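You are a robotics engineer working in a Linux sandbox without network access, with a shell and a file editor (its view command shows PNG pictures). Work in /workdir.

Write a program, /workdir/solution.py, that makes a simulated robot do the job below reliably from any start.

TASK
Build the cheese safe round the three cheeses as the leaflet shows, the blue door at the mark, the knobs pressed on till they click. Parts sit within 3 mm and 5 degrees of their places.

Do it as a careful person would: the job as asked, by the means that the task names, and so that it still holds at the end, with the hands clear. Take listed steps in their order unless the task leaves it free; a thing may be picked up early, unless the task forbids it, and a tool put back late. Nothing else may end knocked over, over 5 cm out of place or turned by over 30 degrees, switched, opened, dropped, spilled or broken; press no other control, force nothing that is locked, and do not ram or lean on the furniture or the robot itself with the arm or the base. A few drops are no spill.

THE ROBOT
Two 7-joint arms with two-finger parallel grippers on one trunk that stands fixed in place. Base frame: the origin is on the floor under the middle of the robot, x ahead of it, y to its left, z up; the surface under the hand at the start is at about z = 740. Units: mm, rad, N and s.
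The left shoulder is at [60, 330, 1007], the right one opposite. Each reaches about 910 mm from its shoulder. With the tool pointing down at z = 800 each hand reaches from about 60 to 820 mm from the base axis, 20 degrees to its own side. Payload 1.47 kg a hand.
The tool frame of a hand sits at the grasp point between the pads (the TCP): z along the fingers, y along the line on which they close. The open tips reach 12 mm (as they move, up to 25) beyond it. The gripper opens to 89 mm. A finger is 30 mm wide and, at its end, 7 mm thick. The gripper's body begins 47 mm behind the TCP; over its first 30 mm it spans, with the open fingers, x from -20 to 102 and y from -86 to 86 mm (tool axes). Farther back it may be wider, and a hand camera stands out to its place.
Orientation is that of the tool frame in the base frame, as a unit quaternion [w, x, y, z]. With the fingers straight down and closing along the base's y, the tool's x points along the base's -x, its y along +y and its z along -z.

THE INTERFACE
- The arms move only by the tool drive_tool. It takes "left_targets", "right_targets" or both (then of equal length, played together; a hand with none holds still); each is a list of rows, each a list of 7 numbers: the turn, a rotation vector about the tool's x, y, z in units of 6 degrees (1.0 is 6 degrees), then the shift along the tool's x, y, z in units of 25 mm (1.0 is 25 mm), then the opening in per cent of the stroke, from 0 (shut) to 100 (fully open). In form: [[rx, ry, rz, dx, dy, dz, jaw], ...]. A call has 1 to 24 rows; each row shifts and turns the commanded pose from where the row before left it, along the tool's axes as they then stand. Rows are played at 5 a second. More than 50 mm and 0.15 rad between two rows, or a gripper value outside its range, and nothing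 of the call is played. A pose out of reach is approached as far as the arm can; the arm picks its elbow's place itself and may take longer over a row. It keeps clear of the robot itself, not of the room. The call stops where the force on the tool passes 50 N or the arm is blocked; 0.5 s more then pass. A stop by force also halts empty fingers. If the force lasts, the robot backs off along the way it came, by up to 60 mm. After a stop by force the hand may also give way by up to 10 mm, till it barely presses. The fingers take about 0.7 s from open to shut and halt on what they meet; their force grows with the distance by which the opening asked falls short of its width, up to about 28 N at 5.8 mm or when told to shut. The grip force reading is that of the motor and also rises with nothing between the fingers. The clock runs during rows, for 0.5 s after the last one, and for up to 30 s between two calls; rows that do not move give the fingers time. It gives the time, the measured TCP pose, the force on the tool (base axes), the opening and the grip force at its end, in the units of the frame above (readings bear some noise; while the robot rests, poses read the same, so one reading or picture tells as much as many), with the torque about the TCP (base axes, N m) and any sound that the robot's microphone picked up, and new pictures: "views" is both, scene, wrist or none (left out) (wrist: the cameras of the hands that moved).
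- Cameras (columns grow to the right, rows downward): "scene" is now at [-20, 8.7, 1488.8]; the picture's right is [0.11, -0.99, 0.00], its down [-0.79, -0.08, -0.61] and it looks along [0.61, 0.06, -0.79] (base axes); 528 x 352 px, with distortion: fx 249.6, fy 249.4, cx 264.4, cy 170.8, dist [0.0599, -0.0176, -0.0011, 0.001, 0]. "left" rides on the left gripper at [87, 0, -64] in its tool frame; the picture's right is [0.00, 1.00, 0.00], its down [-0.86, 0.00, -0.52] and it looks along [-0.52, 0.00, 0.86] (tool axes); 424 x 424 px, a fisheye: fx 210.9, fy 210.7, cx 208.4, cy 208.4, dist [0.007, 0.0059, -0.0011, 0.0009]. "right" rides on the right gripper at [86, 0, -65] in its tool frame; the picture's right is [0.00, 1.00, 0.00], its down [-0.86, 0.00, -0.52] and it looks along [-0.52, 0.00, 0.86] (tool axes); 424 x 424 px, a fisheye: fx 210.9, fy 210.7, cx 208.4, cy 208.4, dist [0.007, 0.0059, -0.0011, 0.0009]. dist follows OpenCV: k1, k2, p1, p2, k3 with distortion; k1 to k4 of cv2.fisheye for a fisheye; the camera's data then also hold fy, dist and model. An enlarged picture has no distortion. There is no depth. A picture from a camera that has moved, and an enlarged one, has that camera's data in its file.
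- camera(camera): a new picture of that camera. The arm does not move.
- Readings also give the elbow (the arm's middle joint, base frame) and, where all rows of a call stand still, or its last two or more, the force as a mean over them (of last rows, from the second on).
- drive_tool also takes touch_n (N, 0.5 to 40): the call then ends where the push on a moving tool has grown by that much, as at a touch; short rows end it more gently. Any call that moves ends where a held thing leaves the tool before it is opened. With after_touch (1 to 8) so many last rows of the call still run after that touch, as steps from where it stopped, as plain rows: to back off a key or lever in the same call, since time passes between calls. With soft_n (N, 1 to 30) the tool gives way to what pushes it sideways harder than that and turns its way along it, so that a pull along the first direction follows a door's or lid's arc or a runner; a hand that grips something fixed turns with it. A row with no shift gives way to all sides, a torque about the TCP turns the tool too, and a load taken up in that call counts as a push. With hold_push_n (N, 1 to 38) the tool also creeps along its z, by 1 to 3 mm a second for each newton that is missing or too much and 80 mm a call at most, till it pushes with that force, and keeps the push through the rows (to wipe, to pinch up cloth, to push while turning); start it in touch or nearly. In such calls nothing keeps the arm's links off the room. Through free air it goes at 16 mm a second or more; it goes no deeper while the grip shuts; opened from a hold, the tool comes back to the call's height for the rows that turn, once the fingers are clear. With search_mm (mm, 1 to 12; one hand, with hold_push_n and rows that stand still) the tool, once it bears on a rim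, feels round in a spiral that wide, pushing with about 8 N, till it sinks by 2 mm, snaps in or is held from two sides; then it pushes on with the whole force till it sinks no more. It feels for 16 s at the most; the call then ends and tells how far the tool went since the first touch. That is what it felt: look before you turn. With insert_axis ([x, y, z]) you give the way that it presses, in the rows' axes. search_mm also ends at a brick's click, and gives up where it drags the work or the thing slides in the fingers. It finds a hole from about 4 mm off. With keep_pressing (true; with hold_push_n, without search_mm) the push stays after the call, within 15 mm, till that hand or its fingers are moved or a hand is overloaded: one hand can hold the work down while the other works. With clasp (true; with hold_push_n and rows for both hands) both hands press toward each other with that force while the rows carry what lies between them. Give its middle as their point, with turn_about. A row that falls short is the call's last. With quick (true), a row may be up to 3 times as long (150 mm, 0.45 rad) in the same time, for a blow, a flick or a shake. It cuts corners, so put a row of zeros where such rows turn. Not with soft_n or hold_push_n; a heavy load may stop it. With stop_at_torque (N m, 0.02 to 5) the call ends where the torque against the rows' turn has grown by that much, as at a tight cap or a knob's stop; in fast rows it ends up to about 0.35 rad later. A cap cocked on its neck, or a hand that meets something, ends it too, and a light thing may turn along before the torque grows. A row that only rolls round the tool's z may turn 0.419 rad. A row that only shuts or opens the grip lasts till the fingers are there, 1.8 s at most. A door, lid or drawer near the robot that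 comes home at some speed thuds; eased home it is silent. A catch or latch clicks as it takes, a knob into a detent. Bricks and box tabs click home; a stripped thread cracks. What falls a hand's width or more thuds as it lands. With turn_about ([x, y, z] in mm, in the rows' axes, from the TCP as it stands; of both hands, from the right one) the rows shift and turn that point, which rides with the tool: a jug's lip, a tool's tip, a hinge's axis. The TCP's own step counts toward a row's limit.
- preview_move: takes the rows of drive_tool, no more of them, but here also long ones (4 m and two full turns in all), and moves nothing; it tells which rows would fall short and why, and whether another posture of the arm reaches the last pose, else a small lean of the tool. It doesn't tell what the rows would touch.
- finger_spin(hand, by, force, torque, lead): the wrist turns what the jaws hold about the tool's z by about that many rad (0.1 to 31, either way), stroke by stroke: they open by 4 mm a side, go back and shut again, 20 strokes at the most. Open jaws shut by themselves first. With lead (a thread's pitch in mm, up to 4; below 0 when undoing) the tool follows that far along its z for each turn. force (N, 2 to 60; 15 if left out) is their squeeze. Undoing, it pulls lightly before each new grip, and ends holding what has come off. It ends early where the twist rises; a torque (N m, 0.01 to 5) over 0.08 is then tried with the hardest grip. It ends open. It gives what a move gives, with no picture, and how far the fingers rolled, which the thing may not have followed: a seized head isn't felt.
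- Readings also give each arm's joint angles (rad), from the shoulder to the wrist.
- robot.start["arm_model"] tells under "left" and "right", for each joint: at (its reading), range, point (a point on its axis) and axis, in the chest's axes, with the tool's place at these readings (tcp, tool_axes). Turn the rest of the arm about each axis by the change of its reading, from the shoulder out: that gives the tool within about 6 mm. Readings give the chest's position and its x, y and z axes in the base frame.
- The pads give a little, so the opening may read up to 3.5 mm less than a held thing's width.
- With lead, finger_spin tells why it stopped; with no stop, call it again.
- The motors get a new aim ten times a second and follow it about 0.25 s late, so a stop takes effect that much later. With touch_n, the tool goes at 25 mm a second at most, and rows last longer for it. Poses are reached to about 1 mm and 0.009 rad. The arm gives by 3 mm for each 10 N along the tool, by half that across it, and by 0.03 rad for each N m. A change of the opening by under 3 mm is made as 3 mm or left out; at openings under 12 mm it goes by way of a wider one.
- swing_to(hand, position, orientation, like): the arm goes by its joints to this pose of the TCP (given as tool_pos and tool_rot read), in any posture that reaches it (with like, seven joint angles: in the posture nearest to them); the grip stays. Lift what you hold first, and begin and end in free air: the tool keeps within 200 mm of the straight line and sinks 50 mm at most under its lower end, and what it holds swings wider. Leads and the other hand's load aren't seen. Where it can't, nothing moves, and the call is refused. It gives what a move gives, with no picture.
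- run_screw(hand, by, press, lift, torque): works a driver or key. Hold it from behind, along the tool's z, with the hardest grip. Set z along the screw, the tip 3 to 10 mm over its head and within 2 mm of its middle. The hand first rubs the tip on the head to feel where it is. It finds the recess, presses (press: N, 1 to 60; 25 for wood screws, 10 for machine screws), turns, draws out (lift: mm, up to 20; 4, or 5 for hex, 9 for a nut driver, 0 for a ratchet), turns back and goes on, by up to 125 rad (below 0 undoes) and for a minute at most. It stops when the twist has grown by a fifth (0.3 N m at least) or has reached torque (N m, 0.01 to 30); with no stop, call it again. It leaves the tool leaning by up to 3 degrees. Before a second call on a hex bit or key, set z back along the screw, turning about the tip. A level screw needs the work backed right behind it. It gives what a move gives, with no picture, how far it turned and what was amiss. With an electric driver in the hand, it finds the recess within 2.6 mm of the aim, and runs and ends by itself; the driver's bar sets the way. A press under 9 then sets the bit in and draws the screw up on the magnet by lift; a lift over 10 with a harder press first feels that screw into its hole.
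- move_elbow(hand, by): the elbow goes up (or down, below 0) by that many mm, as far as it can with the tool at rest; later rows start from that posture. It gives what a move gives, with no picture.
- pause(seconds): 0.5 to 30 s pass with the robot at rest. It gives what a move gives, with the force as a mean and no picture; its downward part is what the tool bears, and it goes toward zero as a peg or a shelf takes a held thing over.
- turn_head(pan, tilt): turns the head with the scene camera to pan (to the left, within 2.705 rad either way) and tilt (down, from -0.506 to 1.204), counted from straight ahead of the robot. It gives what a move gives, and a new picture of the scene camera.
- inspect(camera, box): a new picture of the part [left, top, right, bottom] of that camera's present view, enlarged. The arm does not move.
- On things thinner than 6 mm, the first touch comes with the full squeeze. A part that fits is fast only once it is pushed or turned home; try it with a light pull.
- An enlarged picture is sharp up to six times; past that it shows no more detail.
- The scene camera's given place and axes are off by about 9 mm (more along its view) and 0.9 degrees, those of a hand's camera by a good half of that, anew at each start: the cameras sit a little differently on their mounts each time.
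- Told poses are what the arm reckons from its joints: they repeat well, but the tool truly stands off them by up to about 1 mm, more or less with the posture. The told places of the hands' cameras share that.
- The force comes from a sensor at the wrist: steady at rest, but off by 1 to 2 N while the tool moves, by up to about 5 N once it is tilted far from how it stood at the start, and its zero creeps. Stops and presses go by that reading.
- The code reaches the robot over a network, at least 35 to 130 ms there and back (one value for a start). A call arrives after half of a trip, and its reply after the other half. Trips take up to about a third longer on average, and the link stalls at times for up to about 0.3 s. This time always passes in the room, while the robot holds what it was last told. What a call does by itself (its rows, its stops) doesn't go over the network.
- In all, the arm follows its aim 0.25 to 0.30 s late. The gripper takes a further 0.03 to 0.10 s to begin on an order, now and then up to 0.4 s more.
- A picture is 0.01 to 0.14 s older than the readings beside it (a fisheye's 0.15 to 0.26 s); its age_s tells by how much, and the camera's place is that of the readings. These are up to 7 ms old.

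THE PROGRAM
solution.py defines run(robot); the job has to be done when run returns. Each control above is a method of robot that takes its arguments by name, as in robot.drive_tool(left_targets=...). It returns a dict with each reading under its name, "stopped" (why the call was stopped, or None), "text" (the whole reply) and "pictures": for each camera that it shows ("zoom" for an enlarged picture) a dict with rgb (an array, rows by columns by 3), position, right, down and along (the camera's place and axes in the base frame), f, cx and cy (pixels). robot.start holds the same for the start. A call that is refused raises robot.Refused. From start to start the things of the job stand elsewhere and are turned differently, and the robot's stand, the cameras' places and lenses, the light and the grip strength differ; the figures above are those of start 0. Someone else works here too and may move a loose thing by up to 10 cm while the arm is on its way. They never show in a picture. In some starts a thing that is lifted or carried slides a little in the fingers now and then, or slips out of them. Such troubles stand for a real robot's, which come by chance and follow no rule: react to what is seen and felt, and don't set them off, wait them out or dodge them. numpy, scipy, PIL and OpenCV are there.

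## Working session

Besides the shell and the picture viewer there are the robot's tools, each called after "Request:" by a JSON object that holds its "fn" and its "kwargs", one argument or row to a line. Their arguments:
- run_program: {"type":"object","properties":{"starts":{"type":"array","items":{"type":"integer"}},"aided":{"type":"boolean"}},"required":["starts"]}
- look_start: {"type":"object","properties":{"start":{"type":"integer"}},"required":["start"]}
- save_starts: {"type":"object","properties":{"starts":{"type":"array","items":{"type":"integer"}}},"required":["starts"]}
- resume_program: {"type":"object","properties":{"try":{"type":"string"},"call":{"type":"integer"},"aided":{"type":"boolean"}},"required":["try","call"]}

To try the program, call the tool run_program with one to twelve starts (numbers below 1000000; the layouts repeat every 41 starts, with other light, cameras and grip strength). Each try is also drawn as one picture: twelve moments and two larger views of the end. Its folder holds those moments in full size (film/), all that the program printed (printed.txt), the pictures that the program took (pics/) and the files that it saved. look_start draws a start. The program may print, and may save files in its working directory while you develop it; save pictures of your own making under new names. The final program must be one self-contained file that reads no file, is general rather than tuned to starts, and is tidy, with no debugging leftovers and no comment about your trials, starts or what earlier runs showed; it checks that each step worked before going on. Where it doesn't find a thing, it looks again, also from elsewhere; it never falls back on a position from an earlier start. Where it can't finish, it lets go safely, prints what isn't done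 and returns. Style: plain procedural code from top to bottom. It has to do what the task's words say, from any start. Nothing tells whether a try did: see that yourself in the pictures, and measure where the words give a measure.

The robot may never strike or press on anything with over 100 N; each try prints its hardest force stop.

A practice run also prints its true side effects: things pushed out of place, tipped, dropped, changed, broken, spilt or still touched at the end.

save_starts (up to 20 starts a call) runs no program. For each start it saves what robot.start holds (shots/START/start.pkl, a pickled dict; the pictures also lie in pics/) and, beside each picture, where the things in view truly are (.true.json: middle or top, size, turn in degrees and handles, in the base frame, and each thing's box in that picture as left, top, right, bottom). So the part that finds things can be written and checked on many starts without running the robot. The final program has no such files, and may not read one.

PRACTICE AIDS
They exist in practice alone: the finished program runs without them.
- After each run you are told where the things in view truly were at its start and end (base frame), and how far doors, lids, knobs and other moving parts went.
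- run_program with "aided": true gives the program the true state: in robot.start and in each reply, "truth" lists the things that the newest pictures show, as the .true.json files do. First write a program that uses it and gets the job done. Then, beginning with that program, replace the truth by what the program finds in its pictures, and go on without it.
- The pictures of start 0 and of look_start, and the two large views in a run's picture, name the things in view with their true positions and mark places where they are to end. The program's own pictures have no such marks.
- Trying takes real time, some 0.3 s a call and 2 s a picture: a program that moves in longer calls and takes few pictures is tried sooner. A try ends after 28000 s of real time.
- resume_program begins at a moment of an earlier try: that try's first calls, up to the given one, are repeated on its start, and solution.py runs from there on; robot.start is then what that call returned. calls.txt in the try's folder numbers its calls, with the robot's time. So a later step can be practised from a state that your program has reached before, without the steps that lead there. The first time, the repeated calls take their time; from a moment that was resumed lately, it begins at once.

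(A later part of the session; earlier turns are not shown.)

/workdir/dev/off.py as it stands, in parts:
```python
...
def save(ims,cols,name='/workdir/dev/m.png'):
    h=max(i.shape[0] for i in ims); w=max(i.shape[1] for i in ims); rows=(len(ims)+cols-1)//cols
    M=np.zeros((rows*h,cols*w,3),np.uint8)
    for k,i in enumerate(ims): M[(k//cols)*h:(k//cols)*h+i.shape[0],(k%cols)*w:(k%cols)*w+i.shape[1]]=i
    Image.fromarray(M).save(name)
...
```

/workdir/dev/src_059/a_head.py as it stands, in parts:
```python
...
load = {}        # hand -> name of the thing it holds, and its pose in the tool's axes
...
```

Request:
{"fn": "run_program", "kwargs": {
  "starts": [124,125,126,127,128,129,131,133,134,135,239,245]
}}

```text
start 124: the program ran to its end; ended at 876 s after 579 calls; force stops 0; side effects: none; picture: runs/059_start124/film.png
truly, at the start (base frame, mm): cheese safe base middle [583.0, 57.0, 757.0], turned -172.0 degrees; small round cheese middle [394.0, -62.0, 758.0], turned -5.0 degrees; small round cheese middle [481.0, -224.0, 758.0], turned -90.0 degrees; small round cheese middle [423.0, -344.0, 758.0], turned 95.0 degrees; grooved post middle [360.0, 379.0, 831.0], turned -89.0 degrees; grooved post middle [361.0, 319.0, 831.0], turned -89.0 degrees; grooved post middle [362.0, 259.0, 831.0], turned 91.0 degrees; grooved post middle [363.0, 199.0, 831.0], turned 1.0 degrees; gauze panel middle [479.0, 353.0, 810.0], turned -99.0 degrees; gauze panel middle [520.0, 346.0, 810.0], turned -99.0 degrees; gauze panel middle [562.0, 340.0, 810.0], turned -99.0 degrees; sliding door panel middle [605.0, 333.0, 829.0], turned -99.0 degrees; cheese safe roof middle [711.0, -273.0, 757.0], turned 153.0 degrees; post knob middle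 [352.0, 24.0, 750.0], turned 150.0 degrees; post knob middle [390.0, 124.0, 750.0], turned 153.0 degrees; post knob middle [412.0, 36.0, 750.0], turned -169.0 degrees
truly, at the end (base frame, mm): cheese safe base middle [550.0, 91.0, 757.0], turned -172.0 degrees; small round cheese middle [556.0, 59.0, 788.0], turned -12.0 degrees; small round cheese middle [583.0, 127.0, 788.0], turned -96.0 degrees; small round cheese middle [510.0, 116.0, 788.0], turned 73.0 degrees; grooved post middle [641.0, 23.0, 837.0], turned 98.0 degrees; grooved post middle [618.0, 182.0, 837.0], turned -172.0 degrees; grooved post middle [459.0, 159.0, 837.0], turned -82.0 degrees; grooved post middle [483.0, 0.0, 837.0], turned 8.0 degrees; gauze panel middle [630.0, 102.0, 834.0], turned -82.0 degrees; gauze panel middle [562.0, 11.0, 834.0], turned 8.0 degrees; gauze panel middle [471.0, 79.0, 834.0], turned 98.0 degrees; sliding door panel middle [538.0, 170.0, 853.0], turned 8.0 degrees; cheese safe roof middle [550.0, 91.0, 917.0], turned -172.0 degrees; post knob middle [621.0, 186.0, 921.0], turned 152.0 degrees; post knob middle [455.0, 162.0, 921.0], turned 140.0 degrees; post knob middle [479.0, -5.0, 921.0], turned 176.0 degrees

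start 125: the program ran to its end; ended at 942 s after 593 calls; force stops 0; side effects: none; picture: runs/059_start125/film.png
truly, at the start (base frame, mm): cheese safe base middle [628.0, 94.0, 757.0], turned -178.0 degrees; small round cheese middle [408.0, -80.0, 758.0], turned -62.0 degrees; small round cheese middle [470.0, -286.0, 758.0], turned -104.0 degrees; small round cheese middle [420.0, -363.0, 758.0], turned -95.0 degrees; grooved post middle [420.0, 466.0, 831.0], turned -76.0 degrees; grooved post middle [435.0, 408.0, 831.0], turned -76.0 degrees; grooved post middle [449.0, 350.0, 831.0], turned 104.0 degrees; grooved post middle [464.0, 291.0, 831.0], turned 14.0 degrees; gauze panel middle [582.0, 392.0, 810.0], turned -83.0 degrees; gauze panel middle [624.0, 398.0, 810.0], turned -83.0 degrees; gauze panel middle [665.0, 403.0, 810.0], turned -83.0 degrees; sliding door panel middle [709.0, 409.0, 829.0], turned -83.0 degrees; cheese safe roof middle [710.0, -252.0, 757.0], turned 111.0 degrees; post knob middle [412.0, 147.0, 750.0], turned -53.0 degrees; post knob middle [396.0, 81.0, 750.0], turned -168.0 degrees; post knob middle [439.0, 15.0, 750.0], turned 175.0 degrees
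truly, at the end (base frame, mm): cheese safe base middle [520.0, 131.0, 757.0], turned -165.0 degrees; small round cheese middle [529.0, 102.0, 788.0], turned -62.0 degrees; small round cheese middle [475.0, 152.0, 788.0], turned -140.0 degrees; grooved post middle [618.0, 75.0, 837.0], turned 105.0 degrees; grooved post middle [576.0, 229.0, 837.0], turned -163.0 degrees; grooved post middle [421.0, 187.0, 837.0], turned -75.0 degrees; grooved post middle [464.0, 32.0, 837.0], turned 15.0 degrees; gauze panel middle [597.0, 152.0, 834.0], turned -75.0 degrees; gauze panel middle [542.0, 54.0, 834.0], turned 15.0 degrees; gauze panel middle [442.0, 109.0, 834.0], turned -75.0 degrees; sliding door panel middle [499.0, 208.0, 853.0], turned -165.0 degrees; cheese safe roof middle [519.0, 131.0, 917.0], turned -165.0 degrees; post knob middle [578.0, 234.0, 921.0], turned -55.0 degrees; post knob middle [461.0, 27.0, 921.0], turned -177.0 degrees; post knob middle [416.0, 189.0, 921.0], turned 155.0 degrees; post knob middle [623.0, 72.0, 921.0], turned -160.0 degrees

start 126: the program ran to its end; ended at 897 s after 592 calls; force stops 0; side effects: none; picture: runs/059_start126/film.png
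truly, at the start (base frame, mm): cheese safe base middle [575.0, 0.0, 757.0], turned -98.0 degrees; small round cheese middle [338.0, -63.0, 758.0], turned 132.0 degrees; small round cheese middle [496.0, -181.0, 758.0], turned -66.0 degrees; small round cheese middle [475.0, -303.0, 758.0], turned -97.0 degrees; grooved post middle [376.0, 482.0, 831.0], turned -94.0 degrees; grooved post middle [373.0, 422.0, 831.0], turned -94.0 degrees; grooved post middle [369.0, 362.0, 831.0], turned 86.0 degrees; grooved post middle [365.0, 302.0, 831.0], turned -4.0 degrees; gauze panel middle [501.0, 294.0, 810.0], turned -101.0 degrees; gauze panel middle [543.0, 286.0, 810.0], turned -101.0 degrees; gauze panel middle [584.0, 278.0, 810.0], turned -101.0 degrees; sliding door panel middle [627.0, 269.0, 829.0], turned -101.0 degrees; cheese safe roof middle [671.0, -317.0, 757.0], turned -171.0 degrees; post knob middle [375.0, 197.0, 750.0], turned -95.0 degrees; post knob middle [304.0, 239.0, 750.0], turned 43.0 degrees; post knob middle [394.0, 80.0, 750.0], turned 121.0 degrees
truly, at the end (base frame, mm): cheese safe base middle [490.0, -10.0, 757.0], turned -99.0 degrees; small round cheese middle [455.0, -41.0, 788.0], turned 139.0 degrees; small round cheese middle [523.0, -14.0, 788.0], turned -75.0 degrees; small round cheese middle [465.0, 31.0, 788.0], turned -1.0 degrees; grooved post middle [558.0, -102.0, 837.0], turned 82.0 degrees; grooved post middle [423.0, 81.0, 837.0], turned -99.0 degrees; grooved post middle [399.0, -77.0, 837.0], turned -9.0 degrees; gauze panel middle [570.0, -22.0, 834.0], turned -98.0 degrees; gauze panel middle [479.0, -90.0, 834.0], turned -9.0 degrees; gauze panel middle [502.0, 69.0, 834.0], turned 171.0 degrees; sliding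 door panel middle [411.0, 1.0, 853.0], turned -99.0 degrees; cheese safe roof middle [490.0, -10.0, 917.0], turned -99.0 degrees; post knob middle [420.0, 86.0, 921.0], turned -118.0 degrees; post knob middle [394.0, -81.0, 921.0], turned 45.0 degrees; post knob middle [586.0, 60.0, 921.0], turned 90.0 degrees; post knob middle [561.0, -106.0, 921.0], turned 72.0 degrees
Mishap: the knob is not where it was.

start 127: the program ran to its end; ended at 944 s after 610 calls; force stops 0; side effects: none; picture: runs/059_start127/film.png
truly, at the start (base frame, mm): cheese safe base middle [710.0, 60.0, 757.0], turned -82.0 degrees; small round cheese middle [536.0, -163.0, 758.0], turned 112.0 degrees; small round cheese middle [550.0, -266.0, 758.0], turned 65.0 degrees; small round cheese middle [518.0, -412.0, 758.0], turned 3.0 degrees; grooved post middle [532.0, 328.0, 831.0], turned -92.0 degrees; grooved post middle [530.0, 268.0, 831.0], turned -92.0 degrees; grooved post middle [527.0, 208.0, 831.0], turned 88.0 degrees; grooved post middle [525.0, 148.0, 831.0], turned -2.0 degrees; gauze panel middle [663.0, 306.0, 810.0], turned -94.0 degrees; gauze panel middle [704.0, 303.0, 810.0], turned -94.0 degrees; gauze panel middle [746.0, 300.0, 810.0], turned -94.0 degrees; sliding door panel middle [790.0, 297.0, 829.0], turned -94.0 degrees; cheese safe roof middle [722.0, -243.0, 757.0], turned -10.0 degrees; post knob middle [507.0, 27.0, 750.0], turned 169.0 degrees; post knob middle [553.0, 41.0, 750.0], turned 58.0 degrees; post knob middle [518.0, -35.0, 750.0], turned 143.0 degrees
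truly, at the end (base frame, mm): cheese safe base middle [581.0, 1.0, 757.0], turned -180.0 degrees; small round cheese middle [581.0, -32.0, 788.0], turned 113.0 degrees; small round cheese middle [545.0, 33.0, 788.0], turned 35.0 degrees; grooved post middle [660.0, 81.0, 838.0], turned -177.0 degrees; grooved post middle [500.0, 80.0, 837.0], turned -90.0 degrees; grooved post middle [501.0, -79.0, 837.0], turned 1.0 degrees; grooved post middle [661.0, -78.0, 837.0], turned 89.0 degrees; gauze panel middle [661.0, 1.0, 834.0], turned 90.0 degrees; gauze panel middle [582.0, -78.0, 834.0], turned -179.0 degrees; gauze panel middle [501.0, 0.0, 834.0], turned -90.0 degrees; sliding door panel middle [579.0, 80.0, 853.0], turned -180.0 degrees; cheese safe roof middle [580.0, 1.0, 917.0], turned -180.0 degrees; post knob middle [665.0, -82.0, 921.0], turned -154.0 degrees; post knob middle [496.0, 84.0, 921.0], turned 53.0 degrees; post knob middle [497.0, -84.0, 921.0], turned 144.0 degrees; post knob middle [664.0, 85.0, 921.0], turned 178.0 degrees

start 128: the program ran to its end; ended at 888 s after 598 calls; force stops 0; side effects: none; picture: runs/059_start128/film.png
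truly, at the start (base frame, mm): cheese safe base middle [559.0, -30.0, 757.0], turned -178.0 degrees; small round cheese middle [420.0, -273.0, 758.0], turned -138.0 degrees; small round cheese middle [424.0, -412.0, 758.0], turned 21.0 degrees; small round cheese middle [518.0, -554.0, 758.0], turned -160.0 degrees; grooved post middle [411.0, 326.0, 831.0], turned -86.0 degrees; grooved post middle [416.0, 266.0, 831.0], turned -86.0 degrees; grooved post middle [420.0, 206.0, 831.0], turned 94.0 degrees; grooved post middle [425.0, 146.0, 831.0], turned 4.0 degrees; gauze panel middle [515.0, 234.0, 810.0], turned -75.0 degrees; gauze panel middle [556.0, 245.0, 810.0], turned -75.0 degrees; gauze panel middle [596.0, 256.0, 810.0], turned -75.0 degrees; sliding door panel middle [639.0, 268.0, 829.0], turned -75.0 degrees; cheese safe roof middle [623.0, -331.0, 757.0], turned -120.0 degrees; post knob middle [415.0, 63.0, 750.0], turned 110.0 degrees; post knob middle [402.0, -3.0, 750.0], turned 61.0 degrees; post knob middle [363.0, -59.0, 750.0], turned 174.0 degrees
truly, at the end (base frame, mm): cheese safe base middle [481.0, -30.0, 757.0], turned -180.0 degrees; small round cheese middle [483.0, -61.0, 788.0], turned -138.0 degrees; small round cheese middle [445.0, 1.0, 788.0], turned 155.0 degrees; grooved post middle [561.0, 51.0, 837.0], turned -179.0 degrees; grooved post middle [400.0, 50.0, 838.0], turned -90.0 degrees; grooved post middle [401.0, -110.0, 837.0], turned 0.0 degrees; grooved post middle [562.0, -110.0, 837.0], turned 91.0 degrees; gauze panel middle [561.0, -29.0, 834.0], turned -90.0 degrees; gauze panel middle [482.0, -110.0, 834.0], turned 0.0 degrees; gauze panel middle [400.0, -30.0, 834.0], turned -90.0 degrees; sliding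 door panel middle [480.0, 50.0, 853.0], turned -180.0 degrees; cheese safe roof middle [480.0, -30.0, 917.0], turned -180.0 degrees; post knob middle [564.0, 55.0, 921.0], turned 123.0 degrees; post knob middle [397.0, -114.0, 921.0], turned 104.0 degrees; post knob middle [566.0, -114.0, 921.0], turned 163.0 degrees; post knob middle [396.0, 54.0, 921.0], turned -93.0 degrees

start 129: the program ran to its end; ended at 956 s after 611 calls; force stops 0; side effects: none; picture: runs/059_start129/film.png
truly, at the start (base frame, mm): cheese safe base middle [625.0, 57.0, 757.0], turned 172.0 degrees; small round cheese middle [459.0, -82.0, 758.0], turned 97.0 degrees; small round cheese middle [394.0, -260.0, 758.0], turned -84.0 degrees; small round cheese middle [389.0, -373.0, 758.0], turned 23.0 degrees; grooved post middle [519.0, 406.0, 831.0], turned -124.0 degrees; grooved post middle [486.0, 356.0, 831.0], turned -124.0 degrees; grooved post middle [452.0, 306.0, 831.0], turned 56.0 degrees; grooved post middle [418.0, 257.0, 831.0], turned -34.0 degrees; gauze panel middle [616.0, 299.0, 810.0], turned -99.0 degrees; gauze panel middle [658.0, 293.0, 810.0], turned -99.0 degrees; gauze panel middle [699.0, 287.0, 810.0], turned -99.0 degrees; sliding door panel middle [743.0, 280.0, 829.0], turned -99.0 degrees; cheese safe roof middle [619.0, -299.0, 757.0], turned -26.0 degrees; post knob middle [465.0, 101.0, 750.0], turned 102.0 degrees; post knob middle [445.0, 3.0, 750.0], turned 10.0 degrees; post knob middle [406.0, 79.0, 750.0], turned -16.0 degrees
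truly, at the end (base frame, mm): cheese safe base middle [530.0, 60.0, 757.0], turned 172.0 degrees; small round cheese middle [571.0, 87.0, 788.0], turned 90.0 degrees; small round cheese middle [527.0, 29.0, 788.0], turned -92.0 degrees; small round cheese middle [499.0, 95.0, 788.0], turned -45.0 degrees; grooved post middle [599.0, -31.0, 837.0], turned 82.0 degrees; grooved post middle [620.0, 128.0, 837.0], turned 173.0 degrees; grooved post middle [461.0, 150.0, 837.0], turned -98.0 degrees; grooved post middle [440.0, -9.0, 837.0], turned -8.0 degrees; gauze panel middle [610.0, 49.0, 834.0], turned -98.0 degrees; gauze panel middle [520.0, -20.0, 834.0], turned -8.0 degrees; gauze panel middle [451.0, 70.0, 834.0], turned -97.0 degrees; sliding door panel middle [542.0, 139.0, 853.0], turned 172.0 degrees; cheese safe roof middle [531.0, 59.0, 917.0], turned 173.0 degrees; post knob middle [625.0, 132.0, 921.0], turned 67.0 degrees; post knob middle [458.0, 154.0, 921.0], turned 14.0 degrees; post knob middle [436.0, -12.0, 921.0], turned -54.0 degrees

start 131: the program ran to its end; ended at 1035 s after 653 calls; force stops 0; side effects: none; picture: runs/059_start131/film.png
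truly, at the start (base frame, mm): cheese safe base middle [604.0, 56.0, 757.0], turned -175.0 degrees; small round cheese middle [417.0, -154.0, 758.0], turned 129.0 degrees; small round cheese middle [446.0, -234.0, 758.0], turned -86.0 degrees; small round cheese middle [412.0, -323.0, 758.0], turned -10.0 degrees; grooved post middle [414.0, 439.0, 831.0], turned -95.0 degrees; grooved post middle [409.0, 379.0, 831.0], turned -95.0 degrees; grooved post middle [404.0, 320.0, 831.0], turned 85.0 degrees; grooved post middle [399.0, 260.0, 831.0], turned -5.0 degrees; gauze panel middle [634.0, 400.0, 810.0], turned -124.0 degrees; gauze panel middle [668.0, 376.0, 810.0], turned -124.0 degrees; gauze panel middle [703.0, 353.0, 810.0], turned -124.0 degrees; sliding door panel middle [739.0, 328.0, 829.0], turned -124.0 degrees; cheese safe roof middle [633.0, -274.0, 757.0], turned 119.0 degrees; post knob middle [425.0, 84.0, 750.0], turned -126.0 degrees; post knob middle [462.0, 19.0, 750.0], turned 113.0 degrees; post knob middle [459.0, 150.0, 750.0], turned -76.0 degrees
truly, at the end (base frame, mm): cheese safe base middle [540.0, 61.0, 757.0], turned -175.0 degrees; small round cheese middle [544.0, 31.0, 788.0], turned 119.0 degrees; small round cheese middle [574.0, 96.0, 788.0], turned -82.0 degrees; small round cheese middle [502.0, 88.0, 788.0], turned -50.0 degrees; grooved post middle [628.0, -11.0, 838.0], turned 95.0 degrees; grooved post middle [612.0, 148.0, 837.0], turned -173.0 degrees; grooved post middle [452.0, 133.0, 838.0], turned -85.0 degrees; grooved post middle [468.0, -27.0, 837.0], turned 5.0 degrees; gauze panel middle [620.0, 68.0, 834.0], turned -84.0 degrees; gauze panel middle [548.0, -19.0, 834.0], turned -175.0 degrees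; gauze panel middle [460.0, 53.0, 834.0], turned 96.0 degrees; sliding door panel middle [532.0, 141.0, 853.0], turned -174.0 degrees; cheese safe roof middle [540.0, 61.0, 917.0], turned -174.0 degrees; post knob middle [632.0, -15.0, 921.0], turned -150.0 degrees; post knob middle [448.0, 137.0, 921.0], turned 115.0 degrees; post knob middle [464.0, -31.0, 921.0], turned -22.0 degrees
Mishap: the knob slipped out of the fingers.

start 133: the program ran to its end; ended at 847 s after 557 calls; force stops 0; side effects: none; picture: runs/059_start133/film.png
truly, at the start (base frame, mm): cheese safe base middle [512.0, 94.0, 757.0], turned 88.0 degrees; small round cheese middle [308.0, -222.0, 758.0], turned -11.0 degrees; small round cheese middle [329.0, -385.0, 758.0], turned 94.0 degrees; small round cheese middle [439.0, -381.0, 758.0], turned 130.0 degrees; grooved post middle [400.0, 484.0, 831.0], turned -105.0 degrees; grooved post middle [384.0, 426.0, 831.0], turned -105.0 degrees; grooved post middle [368.0, 368.0, 831.0], turned 75.0 degrees; grooved post middle [353.0, 310.0, 831.0], turned -15.0 degrees; gauze panel middle [517.0, 355.0, 810.0], turned -77.0 degrees; gauze panel middle [558.0, 365.0, 810.0], turned -77.0 degrees; gauze panel middle [599.0, 375.0, 810.0], turned -77.0 degrees; sliding door panel middle [642.0, 385.0, 829.0], turned -77.0 degrees; cheese safe roof middle [481.0, -212.0, 757.0], turned -87.0 degrees; post knob middle [336.0, 81.0, 750.0], turned -175.0 degrees; post knob middle [373.0, 174.0, 750.0], turned -82.0 degrees; post knob middle [296.0, 1.0, 750.0], turned 175.0 degrees
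truly, at the end (base frame, mm): cheese safe base middle [512.0, 94.0, 757.0], turned 88.0 degrees; small round cheese middle [481.0, 95.0, 788.0], turned 76.0 degrees; small round cheese middle [543.0, 56.0, 788.0], turned 127.0 degrees; grooved post middle [589.0, 11.0, 837.0], turned 88.0 degrees; grooved post middle [595.0, 171.0, 837.0], turned 177.0 degrees; grooved post middle [434.0, 177.0, 837.0], turned -92.0 degrees; grooved post middle [429.0, 17.0, 837.0], turned -2.0 degrees; gauze panel middle [510.0, 14.0, 834.0], turned -2.0 degrees; gauze panel middle [432.0, 97.0, 834.0], turned -92.0 degrees; sliding door panel middle [592.0, 91.0, 853.0], turned -92.0 degrees; cheese safe roof middle [512.0, 94.0, 917.0], turned 88.0 degrees; post knob middle [599.0, 175.0, 921.0], turned -177.0 degrees; post knob middle [425.0, 13.0, 921.0], turned -78.0 degrees; post knob middle [593.0, 7.0, 921.0], turned 173.0 degrees; post knob middle [431.0, 181.0, 921.0], turned -69.0 degrees; post holder middle [376.0, 397.0, 752.0], turned -105.0 degrees

start 134: the program ran to its end; ended at 962 s after 613 calls; force stops 0; side effects: none; picture: runs/059_start134/film.png
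truly, at the start (base frame, mm): cheese safe base middle [671.0, -34.0, 757.0], turned -171.0 degrees; small round cheese middle [480.0, -140.0, 758.0], turned 72.0 degrees; small round cheese middle [407.0, -295.0, 758.0], turned -98.0 degrees; small round cheese middle [473.0, -381.0, 758.0], turned -66.0 degrees; grooved post middle [493.0, 345.0, 831.0], turned -102.0 degrees; grooved post middle [481.0, 286.0, 831.0], turned -102.0 degrees; grooved post middle [469.0, 227.0, 831.0], turned 78.0 degrees; grooved post middle [456.0, 169.0, 831.0], turned -12.0 degrees; gauze panel middle [614.0, 188.0, 810.0], turned -89.0 degrees; gauze panel middle [656.0, 189.0, 810.0], turned -89.0 degrees; gauze panel middle [698.0, 190.0, 810.0], turned -89.0 degrees; sliding door panel middle [742.0, 191.0, 829.0], turned -89.0 degrees; cheese safe roof middle [649.0, -318.0, 757.0], turned 102.0 degrees; post knob middle [404.0, 42.0, 750.0], turned 80.0 degrees; post knob middle [476.0, 34.0, 750.0], turned 132.0 degrees; post knob middle [394.0, -79.0, 750.0], turned -75.0 degrees
truly, at the end (base frame, mm): cheese safe base middle [481.0, -40.0, 757.0], turned -180.0 degrees; small round cheese middle [483.0, -71.0, 788.0], turned 57.0 degrees; small round cheese middle [519.0, -8.0, 788.0], turned -98.0 degrees; small round cheese middle [446.0, -8.0, 788.0], turned -111.0 degrees; grooved post middle [401.0, -120.0, 837.0], turned 0.0 degrees; grooved post middle [400.0, 40.0, 837.0], turned -90.0 degrees; grooved post middle [562.0, -120.0, 837.0], turned 90.0 degrees; grooved post middle [561.0, 41.0, 838.0], turned -180.0 degrees; gauze panel middle [562.0, -39.0, 834.0], turned -90.0 degrees; gauze panel middle [482.0, -120.0, 834.0], turned 0.0 degrees;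 gauze panel middle [401.0, -40.0, 834.0], turned -89.0 degrees; sliding door panel middle [481.0, 40.0, 853.0], turned -180.0 degrees; cheese safe roof middle [481.0, -40.0, 917.0], turned -180.0 degrees; post knob middle [397.0, -124.0, 921.0], turned 74.0 degrees; post knob middle [565.0, 45.0, 921.0], turned 134.0 degrees; post knob middle [566.0, -124.0, 921.0], turned -105.0 degrees

start 135: the program ran to its end; ended at 919 s after 602 calls; force stops 0; side effects: none; picture: runs/059_start135/film.png
truly, at the start (base frame, mm): cheese safe base middle [690.0, 122.0, 757.0], turned -171.0 degrees; small round cheese middle [585.0, -160.0, 758.0], turned -98.0 degrees; small round cheese middle [490.0, -142.0, 758.0], turned -25.0 degrees; small round cheese middle [564.0, -419.0, 758.0], turned -30.0 degrees; grooved post middle [465.0, 414.0, 831.0], turned -75.0 degrees; grooved post middle [481.0, 356.0, 831.0], turned -75.0 degrees; grooved post middle [497.0, 298.0, 831.0], turned 105.0 degrees; grooved post middle [513.0, 240.0, 831.0], turned 15.0 degrees; gauze panel middle [648.0, 381.0, 810.0], turned -104.0 degrees; gauze panel middle [689.0, 371.0, 810.0], turned -104.0 degrees; gauze panel middle [729.0, 361.0, 810.0], turned -104.0 degrees; sliding door panel middle [772.0, 351.0, 829.0], turned -104.0 degrees; cheese safe roof middle [786.0, -215.0, 757.0], turned 175.0 degrees; post knob middle [448.0, 57.0, 750.0], turned 127.0 degrees; post knob middle [517.0, 32.0, 750.0], turned -172.0 degrees; post knob middle [475.0, 123.0, 750.0], turned -23.0 degrees
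truly, at the end (base frame, mm): cheese safe base middle [530.0, 62.0, 757.0], turned -180.0 degrees; small round cheese middle [531.0, 30.0, 788.0], turned -53.0 degrees; small round cheese middle [495.0, 94.0, 788.0], turned 12.0 degrees; grooved post middle [611.0, -18.0, 837.0], turned 90.0 degrees; grooved post middle [610.0, 142.0, 837.0], turned -179.0 degrees; grooved post middle [450.0, 142.0, 837.0], turned -90.0 degrees; grooved post middle [450.0, -18.0, 837.0], turned 0.0 degrees; gauze panel middle [610.0, 62.0, 834.0], turned -90.0 degrees; gauze panel middle [531.0, -18.0, 834.0], turned 180.0 degrees; gauze panel middle [450.0, 62.0, 834.0], turned -90.0 degrees; sliding door panel middle [531.0, 142.0, 853.0], turned -180.0 degrees; cheese safe roof middle [531.0, 62.0, 917.0], turned 180.0 degrees; post knob middle [615.0, -22.0, 921.0], turned 92.0 degrees; post knob middle [446.0, -22.0, 921.0], turned -171.0 degrees; post knob middle [614.0, 146.0, 921.0], turned -16.0 degrees; post knob middle [446.0, 146.0, 921.0], turned 149.0 degrees

start 239: the program ran to its end; ended at 943 s after 607 calls; force stops 0; side effects: none; picture: runs/059_start239/film.png
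truly, at the start (base frame, mm): cheese safe base middle [780.0, -2.0, 757.0], turned -77.0 degrees; small round cheese middle [564.0, -227.0, 758.0], turned 56.0 degrees; small round cheese middle [564.0, -319.0, 758.0], turned -74.0 degrees; small round cheese middle [650.0, -570.0, 758.0], turned -8.0 degrees; grooved post middle [554.0, 361.0, 831.0], turned -79.0 degrees; grooved post middle [565.0, 302.0, 831.0], turned -79.0 degrees; grooved post middle [577.0, 243.0, 831.0], turned 101.0 degrees; grooved post middle [588.0, 184.0, 831.0], turned 11.0 degrees; gauze panel middle [701.0, 254.0, 810.0], turned -65.0 degrees; gauze panel middle [739.0, 272.0, 810.0], turned -65.0 degrees; gauze panel middle [777.0, 290.0, 810.0], turned -65.0 degrees; sliding door panel middle [817.0, 308.0, 829.0], turned -65.0 degrees; cheese safe roof middle [758.0, -338.0, 757.0], turned 103.0 degrees; post knob middle [569.0, 35.0, 750.0], turned -7.0 degrees; post knob middle [612.0, 31.0, 750.0], turned -105.0 degrees; post knob middle [601.0, -122.0, 750.0], turned -44.0 degrees
truly, at the end (base frame, mm): cheese safe base middle [598.0, 10.0, 757.0], turned -90.0 degrees; small round cheese middle [631.0, 10.0, 788.0], turned 57.0 degrees; small round cheese middle [568.0, -26.0, 788.0], turned -74.0 degrees; small round cheese middle [567.0, 46.0, 788.0], turned -69.0 degrees; grooved post middle [518.0, 90.0, 837.0], turned -90.0 degrees; grooved post middle [518.0, -70.0, 837.0], turned 1.0 degrees; grooved post middle [679.0, -70.0, 837.0], turned 90.0 degrees; gauze panel middle [679.0, 10.0, 834.0], turned -90.0 degrees; gauze panel middle [599.0, -70.0, 834.0], turned 0.0 degrees; gauze panel middle [599.0, 89.0, 834.0], turned -180.0 degrees; sliding door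 panel middle [518.0, 9.0, 853.0], turned -90.0 degrees; cheese safe roof middle [598.0, 10.0, 917.0], turned -90.0 degrees; post knob middle [514.0, 94.0, 921.0], turned -7.0 degrees; post knob middle [515.0, -74.0, 921.0], turned -109.0 degrees; post knob middle [682.0, 94.0, 921.0], turned -22.0 degrees; post knob middle [683.0, -74.0, 921.0], turned -118.0 degrees

start 245: the program ran to its end; ended at 942 s after 622 calls; force stops 0; side effects: none; picture: runs/059_start245/film.png
truly, at the start (base frame, mm): cheese safe base middle [672.0, -23.0, 757.0], turned 177.0 degrees; small round cheese middle [534.0, -238.0, 758.0], turned 36.0 degrees; small round cheese middle [448.0, -285.0, 758.0], turned 53.0 degrees; small round cheese middle [550.0, -345.0, 758.0], turned 22.0 degrees; grooved post middle [516.0, 477.0, 831.0], turned -84.0 degrees; grooved post middle [522.0, 417.0, 831.0], turned -84.0 degrees; grooved post middle [528.0, 357.0, 831.0], turned 96.0 degrees; grooved post middle [535.0, 298.0, 831.0], turned 6.0 degrees; gauze panel middle [676.0, 261.0, 810.0], turned -110.0 degrees; gauze panel middle [715.0, 246.0, 810.0], turned -110.0 degrees; gauze panel middle [755.0, 232.0, 810.0], turned -110.0 degrees; sliding door panel middle [796.0, 217.0, 829.0], turned -110.0 degrees; cheese safe roof middle [808.0, -316.0, 757.0], turned 115.0 degrees; post knob middle [436.0, 145.0, 750.0], turned 47.0 degrees; post knob middle [475.0, 58.0, 750.0], turned -93.0 degrees; post knob middle [498.0, -24.0, 750.0], turned 45.0 degrees
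truly, at the end (base frame, mm): cheese safe base middle [530.0, 41.0, 757.0], turned -180.0 degrees; small round cheese middle [531.0, 10.0, 788.0], turned 38.0 degrees; small round cheese middle [495.0, 72.0, 788.0], turned -38.0 degrees; grooved post middle [611.0, -38.0, 837.0], turned 91.0 degrees; grooved post middle [610.0, 122.0, 837.0], turned -180.0 degrees; grooved post middle [449.0, 121.0, 837.0], turned -90.0 degrees; grooved post middle [451.0, -40.0, 837.0], turned 0.0 degrees; gauze panel middle [610.0, 42.0, 834.0], turned -89.0 degrees; gauze panel middle [531.0, -39.0, 834.0], turned 0.0 degrees; gauze panel middle [451.0, 41.0, 834.0], turned -89.0 degrees; sliding door panel middle [530.0, 122.0, 853.0], turned -180.0 degrees; cheese safe roof middle [530.0, 41.0, 917.0], turned -180.0 degrees; post knob middle [614.0, 126.0, 921.0], turned 14.0 degrees; post knob middle [445.0, 125.0, 921.0], turned -90.0 degrees; post knob middle [615.0, -42.0, 921.0], turned 40.0 degrees; post knob middle [447.0, -44.0, 921.0], turned -67.0 degrees
Mishap: the knob slipped out of the fingers.
Mishap: the knob slipped out of the fingers.
Mishap: the cheese is not seen in the fingers.
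Mishap: the cheese slipped out of the fingers.
```

```bash
cd /workdir; ls runs/059_start245 runs/059_start245/film; python - <<'E'
from PIL import Image
import glob,os
S=[124,125,126,127,128,129,131,133,134,135,239,245]
m=Image.new('RGB',(4*400,3*400))
for k,s in enumerate(S):
    f=sorted(glob.glob(f'runs/059_start{s}/pics/*_left.png'))[-1]
    m.paste(Image.open(f).convert('RGB').resize((400,400),Image.LANCZOS),((k%4)*400,(k//4)*400))
m.save('dev/m.png')
E
```

```text
runs/059_start245:
calls.txt
film
film.png
pics
printed.txt
solution.py

runs/059_start245/film:
00_0s.png
01_62s.png
02_87s.png
03_139s.png
04_174s.png
05_243s.png
06_288s.png
07_409s.png
08_506s.png
09_710s.png
10_832s.png
11_942s.png
```

View /workdir/runs/059_start245/film.png

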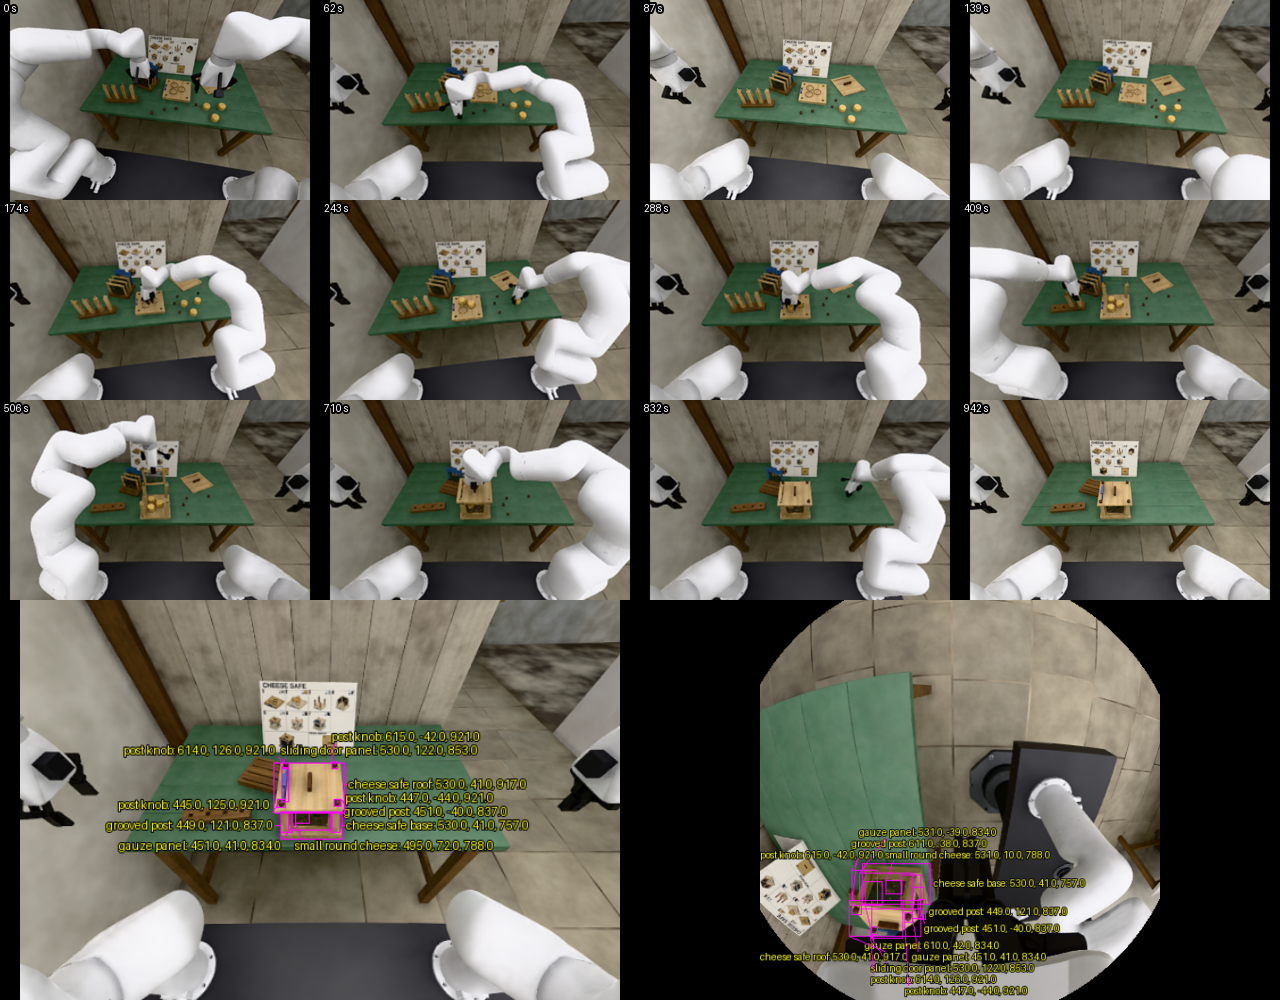

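```bash
cd /workdir && python - <<'E'
from PIL import Image, ImageDraw
import glob,json,numpy as np
B={124:(550,91),125:(520,131),126:(490,-10),127:(581,1),128:(481,-30),129:(530,60),131:(540,61),133:(512,94),134:(481,-40),135:(530,62),239:(598,10),245:(530,41)}
m=Image.new('RGB',(6*260,2*260)); e=Image.new('RGB',(4*390,3*260))
for k,(s,b) in enumerate(B.items()):
    c=[]
    for f in sorted(glob.glob(f'runs/059_start{s}/pics/*_zoom.json')):
        p=np.array(json.load(open(f))['position'])
        if abs(p[2]-1095)<9 and np.linalg.norm(p[:2]-b)<85 and int(f.split('/')[-1][:3])>330: c.append(f)
    im=Image.open(c[0][:-5]+'.png').convert('RGB').resize((260,260),Image.LANCZOS); ImageDraw.Draw(im).text((3,3),str(s),fill='white'); m.paste(im,((k%6)*260,(k//6)*260))
    im=Image.open(sorted(glob.glob(f'runs/059_start{s}/film/11_*'))[0]).convert('RGB'); w,h=im.size
    im=im.crop((int(w*.24),int(h*.22),int(w*.76),int(h*.74))).resize((390,260),Image.LANCZOS); ImageDraw.Draw(im).text((3,3),str(s),fill='white'); e.paste(im,((k%4)*390,(k//4)*260))
M=Image.new('RGB',(1560,520+780)); M.paste(m,(0,0)); M.paste(e,(0,520)); M.save('dev/m.png')
E
python - <<'E'
import numpy as np
# end places as the run reported them: base (x, y, yaw), then kind, x, y, yaw
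R={124:((550,91,-172),'c556,59 c583,127 c510,116 p641,23,98 p618,182,-172 p459,159,-82 p483,0,8 g630,102,-82 g562,11,8 g471,79,98 d538,170,8 r550,91,-172 k621,186 k455,162 k479,-5'),
125:((520,131,-165),'c529,102 c475,152 p618,75,105 p576,229,-163 p421,187,-75 p464,32,15 g597,152,-75 g542,54,15 g442,109,-75 d499,208,-165 r519,131,-165 k578,234 k461,27 k416,189 k623,72'),
126:((490,-10,-99),'c455,-41 c523,-14 c465,31 p558,-102,82 p423,81,-99 p399,-77,-9 g570,-22,-98 g479,-90,-9 g502,69,171 d411,1,-99 r490,-10,-99 k420,86 k394,-81 k586,60 k561,-106'),
127:((581,1,180),'c581,-32 c545,33 p660,81,-177 p500,80,-90 p501,-79,1 p661,-78,89 g661,1,90 g582,-78,-179 g501,0,-90 d579,80,180 r580,1,180 k665,-82 k496,84 k497,-84 k664,85'),
128:((481,-30,180),'c483,-61 c445,1 p561,51,-179 p400,50,-90 p401,-110,0 p562,-110,91 g561,-29,-90 g482,-110,0 g400,-30,-90 d480,50,180 r480,-30,180 k564,55 k397,-114 k566,-114 k396,54'),
129:((530,60,172),'c571,87 c527,29 c499,95 p599,-31,82 p620,128,173 p461,150,-98 p440,-9,-8 g610,49,-98 g520,-20,-8 g451,70,-97 d542,139,172 r531,59,173 k625,132 k458,154 k436,-12'),
131:((540,61,-175),'c544,31 c574,96 c502,88 p628,-11,95 p612,148,-173 p452,133,-85 p468,-27,5 g620,68,-84 g548,-19,-175 g460,53,96 d532,141,-174 r540,61,-174 k632,-15 k448,137 k464,-31'),
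133:((512,94,88),'c481,95 c543,56 p589,11,88 p595,171,177 p434,177,-92 p429,17,-2 g510,14,-2 g432,97,-92 d592,91,-92 r512,94,88 k599,175 k425,13 k593,7 k431,181'),
134:((481,-40,180),'c483,-71 c519,-8 c446,-8 p401,-120,0 p400,40,-90 p562,-120,90 p561,41,180 g562,-39,-90 g482,-120,0 g401,-40,-89 d481,40,180 r481,-40,180 k397,-124 k565,45 k566,-124'),
135:((530,62,180),'c531,30 c495,94 p611,-18,90 p610,142,-179 p450,142,-90 p450,-18,0 g610,62,-90 g531,-18,180 g450,62,-90 d531,142,180 r531,62,180 k615,-22 k446,-22 k614,146 k446,146'),
239:((598,10,-90),'c631,10 c568,-26 c567,46 p518,90,-90 p518,-70,1 p679,-70,90 g679,10,-90 g599,-70,0 g599,89,180 d518,9,-90 r598,10,-90 k514,94 k515,-74 k682,94 k683,-74'),
245:((530,41,180),'c531,10 c495,72 p611,-38,91 p610,122,180 p449,121,-90 p451,-40,0 g610,42,-89 g531,-39,0 g451,41,-89 d530,122,180 r530,41,180 k614,126 k445,125 k615,-42 k447,-44')}
P={'c':[(0,31.5),(-36.4,-31.5),(36.4,-31.5)],'p':[(x,y) for x in(-80,80) for y in(-80,80)],'g':[(80,0),(0,80),(-80,0)],'d':[(0,-80)],'r':[(0,0)],'k':[(x,y) for x in(-84,84) for y in(-84,84)]}
for s,((bx,by,a),t) in R.items():
    w={};ang=0
    for it in t.split():
        v=[float(x) for x in it[1:].split(',')]; z=complex(v[0]-bx,v[1]-by)*np.exp(-1j*np.radians(a))
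        w[it[0]]=max(w.get(it[0],0),min(abs(z-complex(*p)) for p in P[it[0]]))
        if len(v)>2: ang=max(ang,abs((v[2]-a+45)%90-45))
    print(s,{k:round(float(x),1) for k,x in w.items()},'deg',ang)
E
```

```text
124 {'c': 1.8, 'p': 1.3, 'g': 1.2, 'd': 0.9, 'r': 0.0, 'k': 1.2} deg 0
125 {'c': 1.7, 'p': 1.2, 'g': 1.5, 'd': 0.4, 'r': 1.0, 'k': 1.8} deg 2.0
126 {'c': 2.1, 'p': 1.6, 'g': 1.8, 'd': 1.5, 'r': 0.0, 'k': 1.2} deg 1.0
127 {'c': 1.5, 'p': 1.4, 'g': 1.4, 'd': 2.2, 'r': 1.0, 'k': 1.4} deg 3.0
128 {'c': 2.1, 'p': 1.0, 'g': 1.0, 'd': 1.0, 'r': 1.0, 'k': 1.4} deg 1.0
129 {'c': 1.4, 'p': 1.1, 'g': 1.4, 'd': 0.9, 'r': 1.4, 'k': 1.0} deg 1.0
131 {'c': 1.9, 'p': 1.5, 'g': 1.1, 'd': 1.1, 'r': 0.0, 'k': 1.1} deg 2.0
133 {'c': 0.9, 'p': 0.9, 'g': 0.8, 'd': 0.2, 'r': 0.0, 'k': 0.1} deg 1.0
134 {'c': 2.1, 'p': 1.0, 'g': 1.4, 'd': 0.0, 'r': 0.0, 'k': 1.0} deg 1.0
135 {'c': 1.5, 'p': 1.0, 'g': 1.0, 'd': 1.0, 'r': 1.0, 'k': 1.0} deg 1.0
239 {'c': 1.6, 'p': 1.0, 'g': 1.4, 'd': 1.0, 'r': 0.0, 'k': 1.0} deg 1.0
245 {'c': 1.5, 'p': 1.4, 'g': 1.0, 'd': 1.0, 'r': 0.0, 'k': 1.4} deg 1.0
```

View /workdir/dev/m.png

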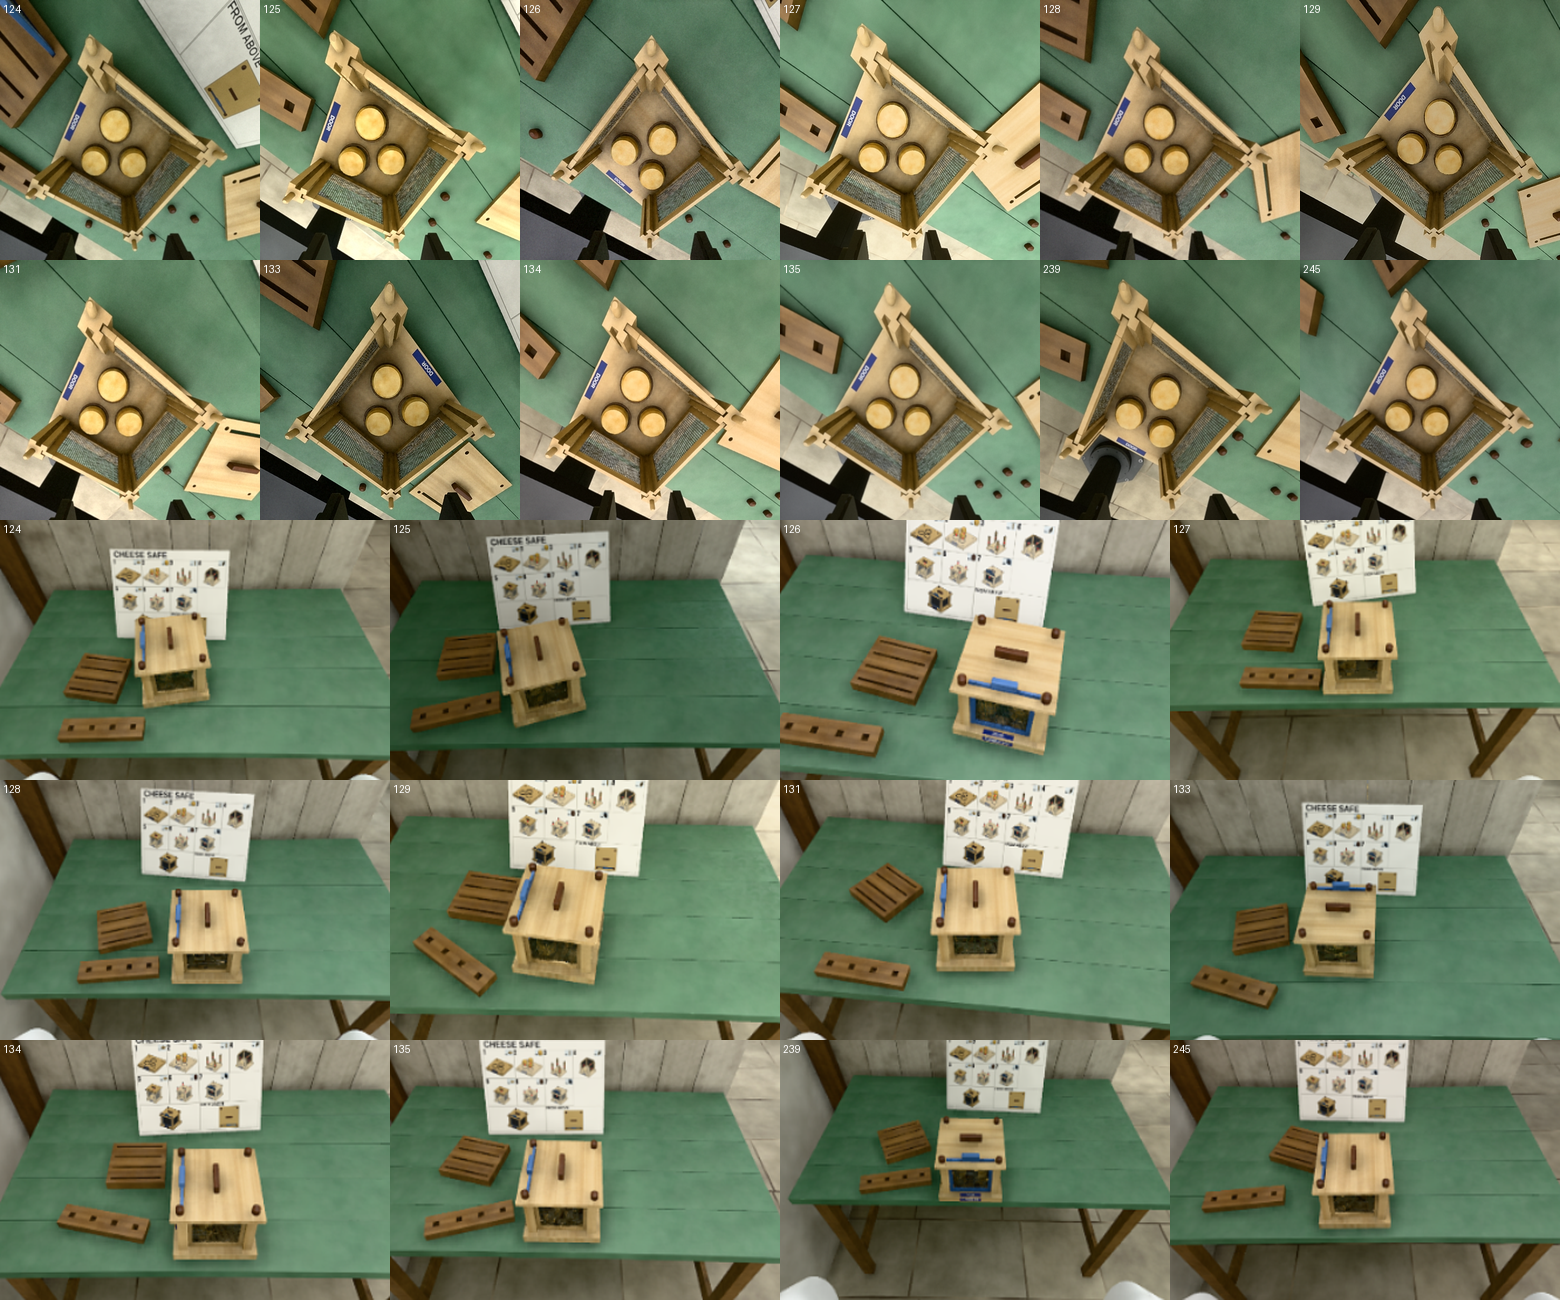

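```bash
cd /workdir && cmp solution.py runs/059_start245/solution.py && echo "same file as run"; grep -nE "\bopen\(|pickle|truth|DBG|/workdir|imwrite|\.save\(" solution.py; grep -n "^import\|^from\|print(" solution.py; for d in runs/059_*; do echo -n "$(basename $d): "; grep -c "Stopped" $d/printed.txt; done | tr '\n' ' '
```

```text
same file as run
5:import itertools
7:import cv2
8:import numpy as np
9:from scipy.ndimage import maximum_filter1d
10:from scipy.optimize import least_squares
11:from scipy.spatial.transform import Rotation
12:from scipy.stats import theilslopes
1966:            print("Mishap: %s." % trouble)
2005:        print("Stopped because %s. Not done: %s." % (trouble, ", ".join(left)))
2010:            print("The hand is not yet clear: %s." % trouble)
059_start124: 0 059_start125: 0 059_start126: 0 059_start127: 0 059_start128: 0 059_start129: 0 059_start131: 0 059_start133: 0 059_start134: 0 059_start135: 0 059_start239: 0 059_start245: 0 
```

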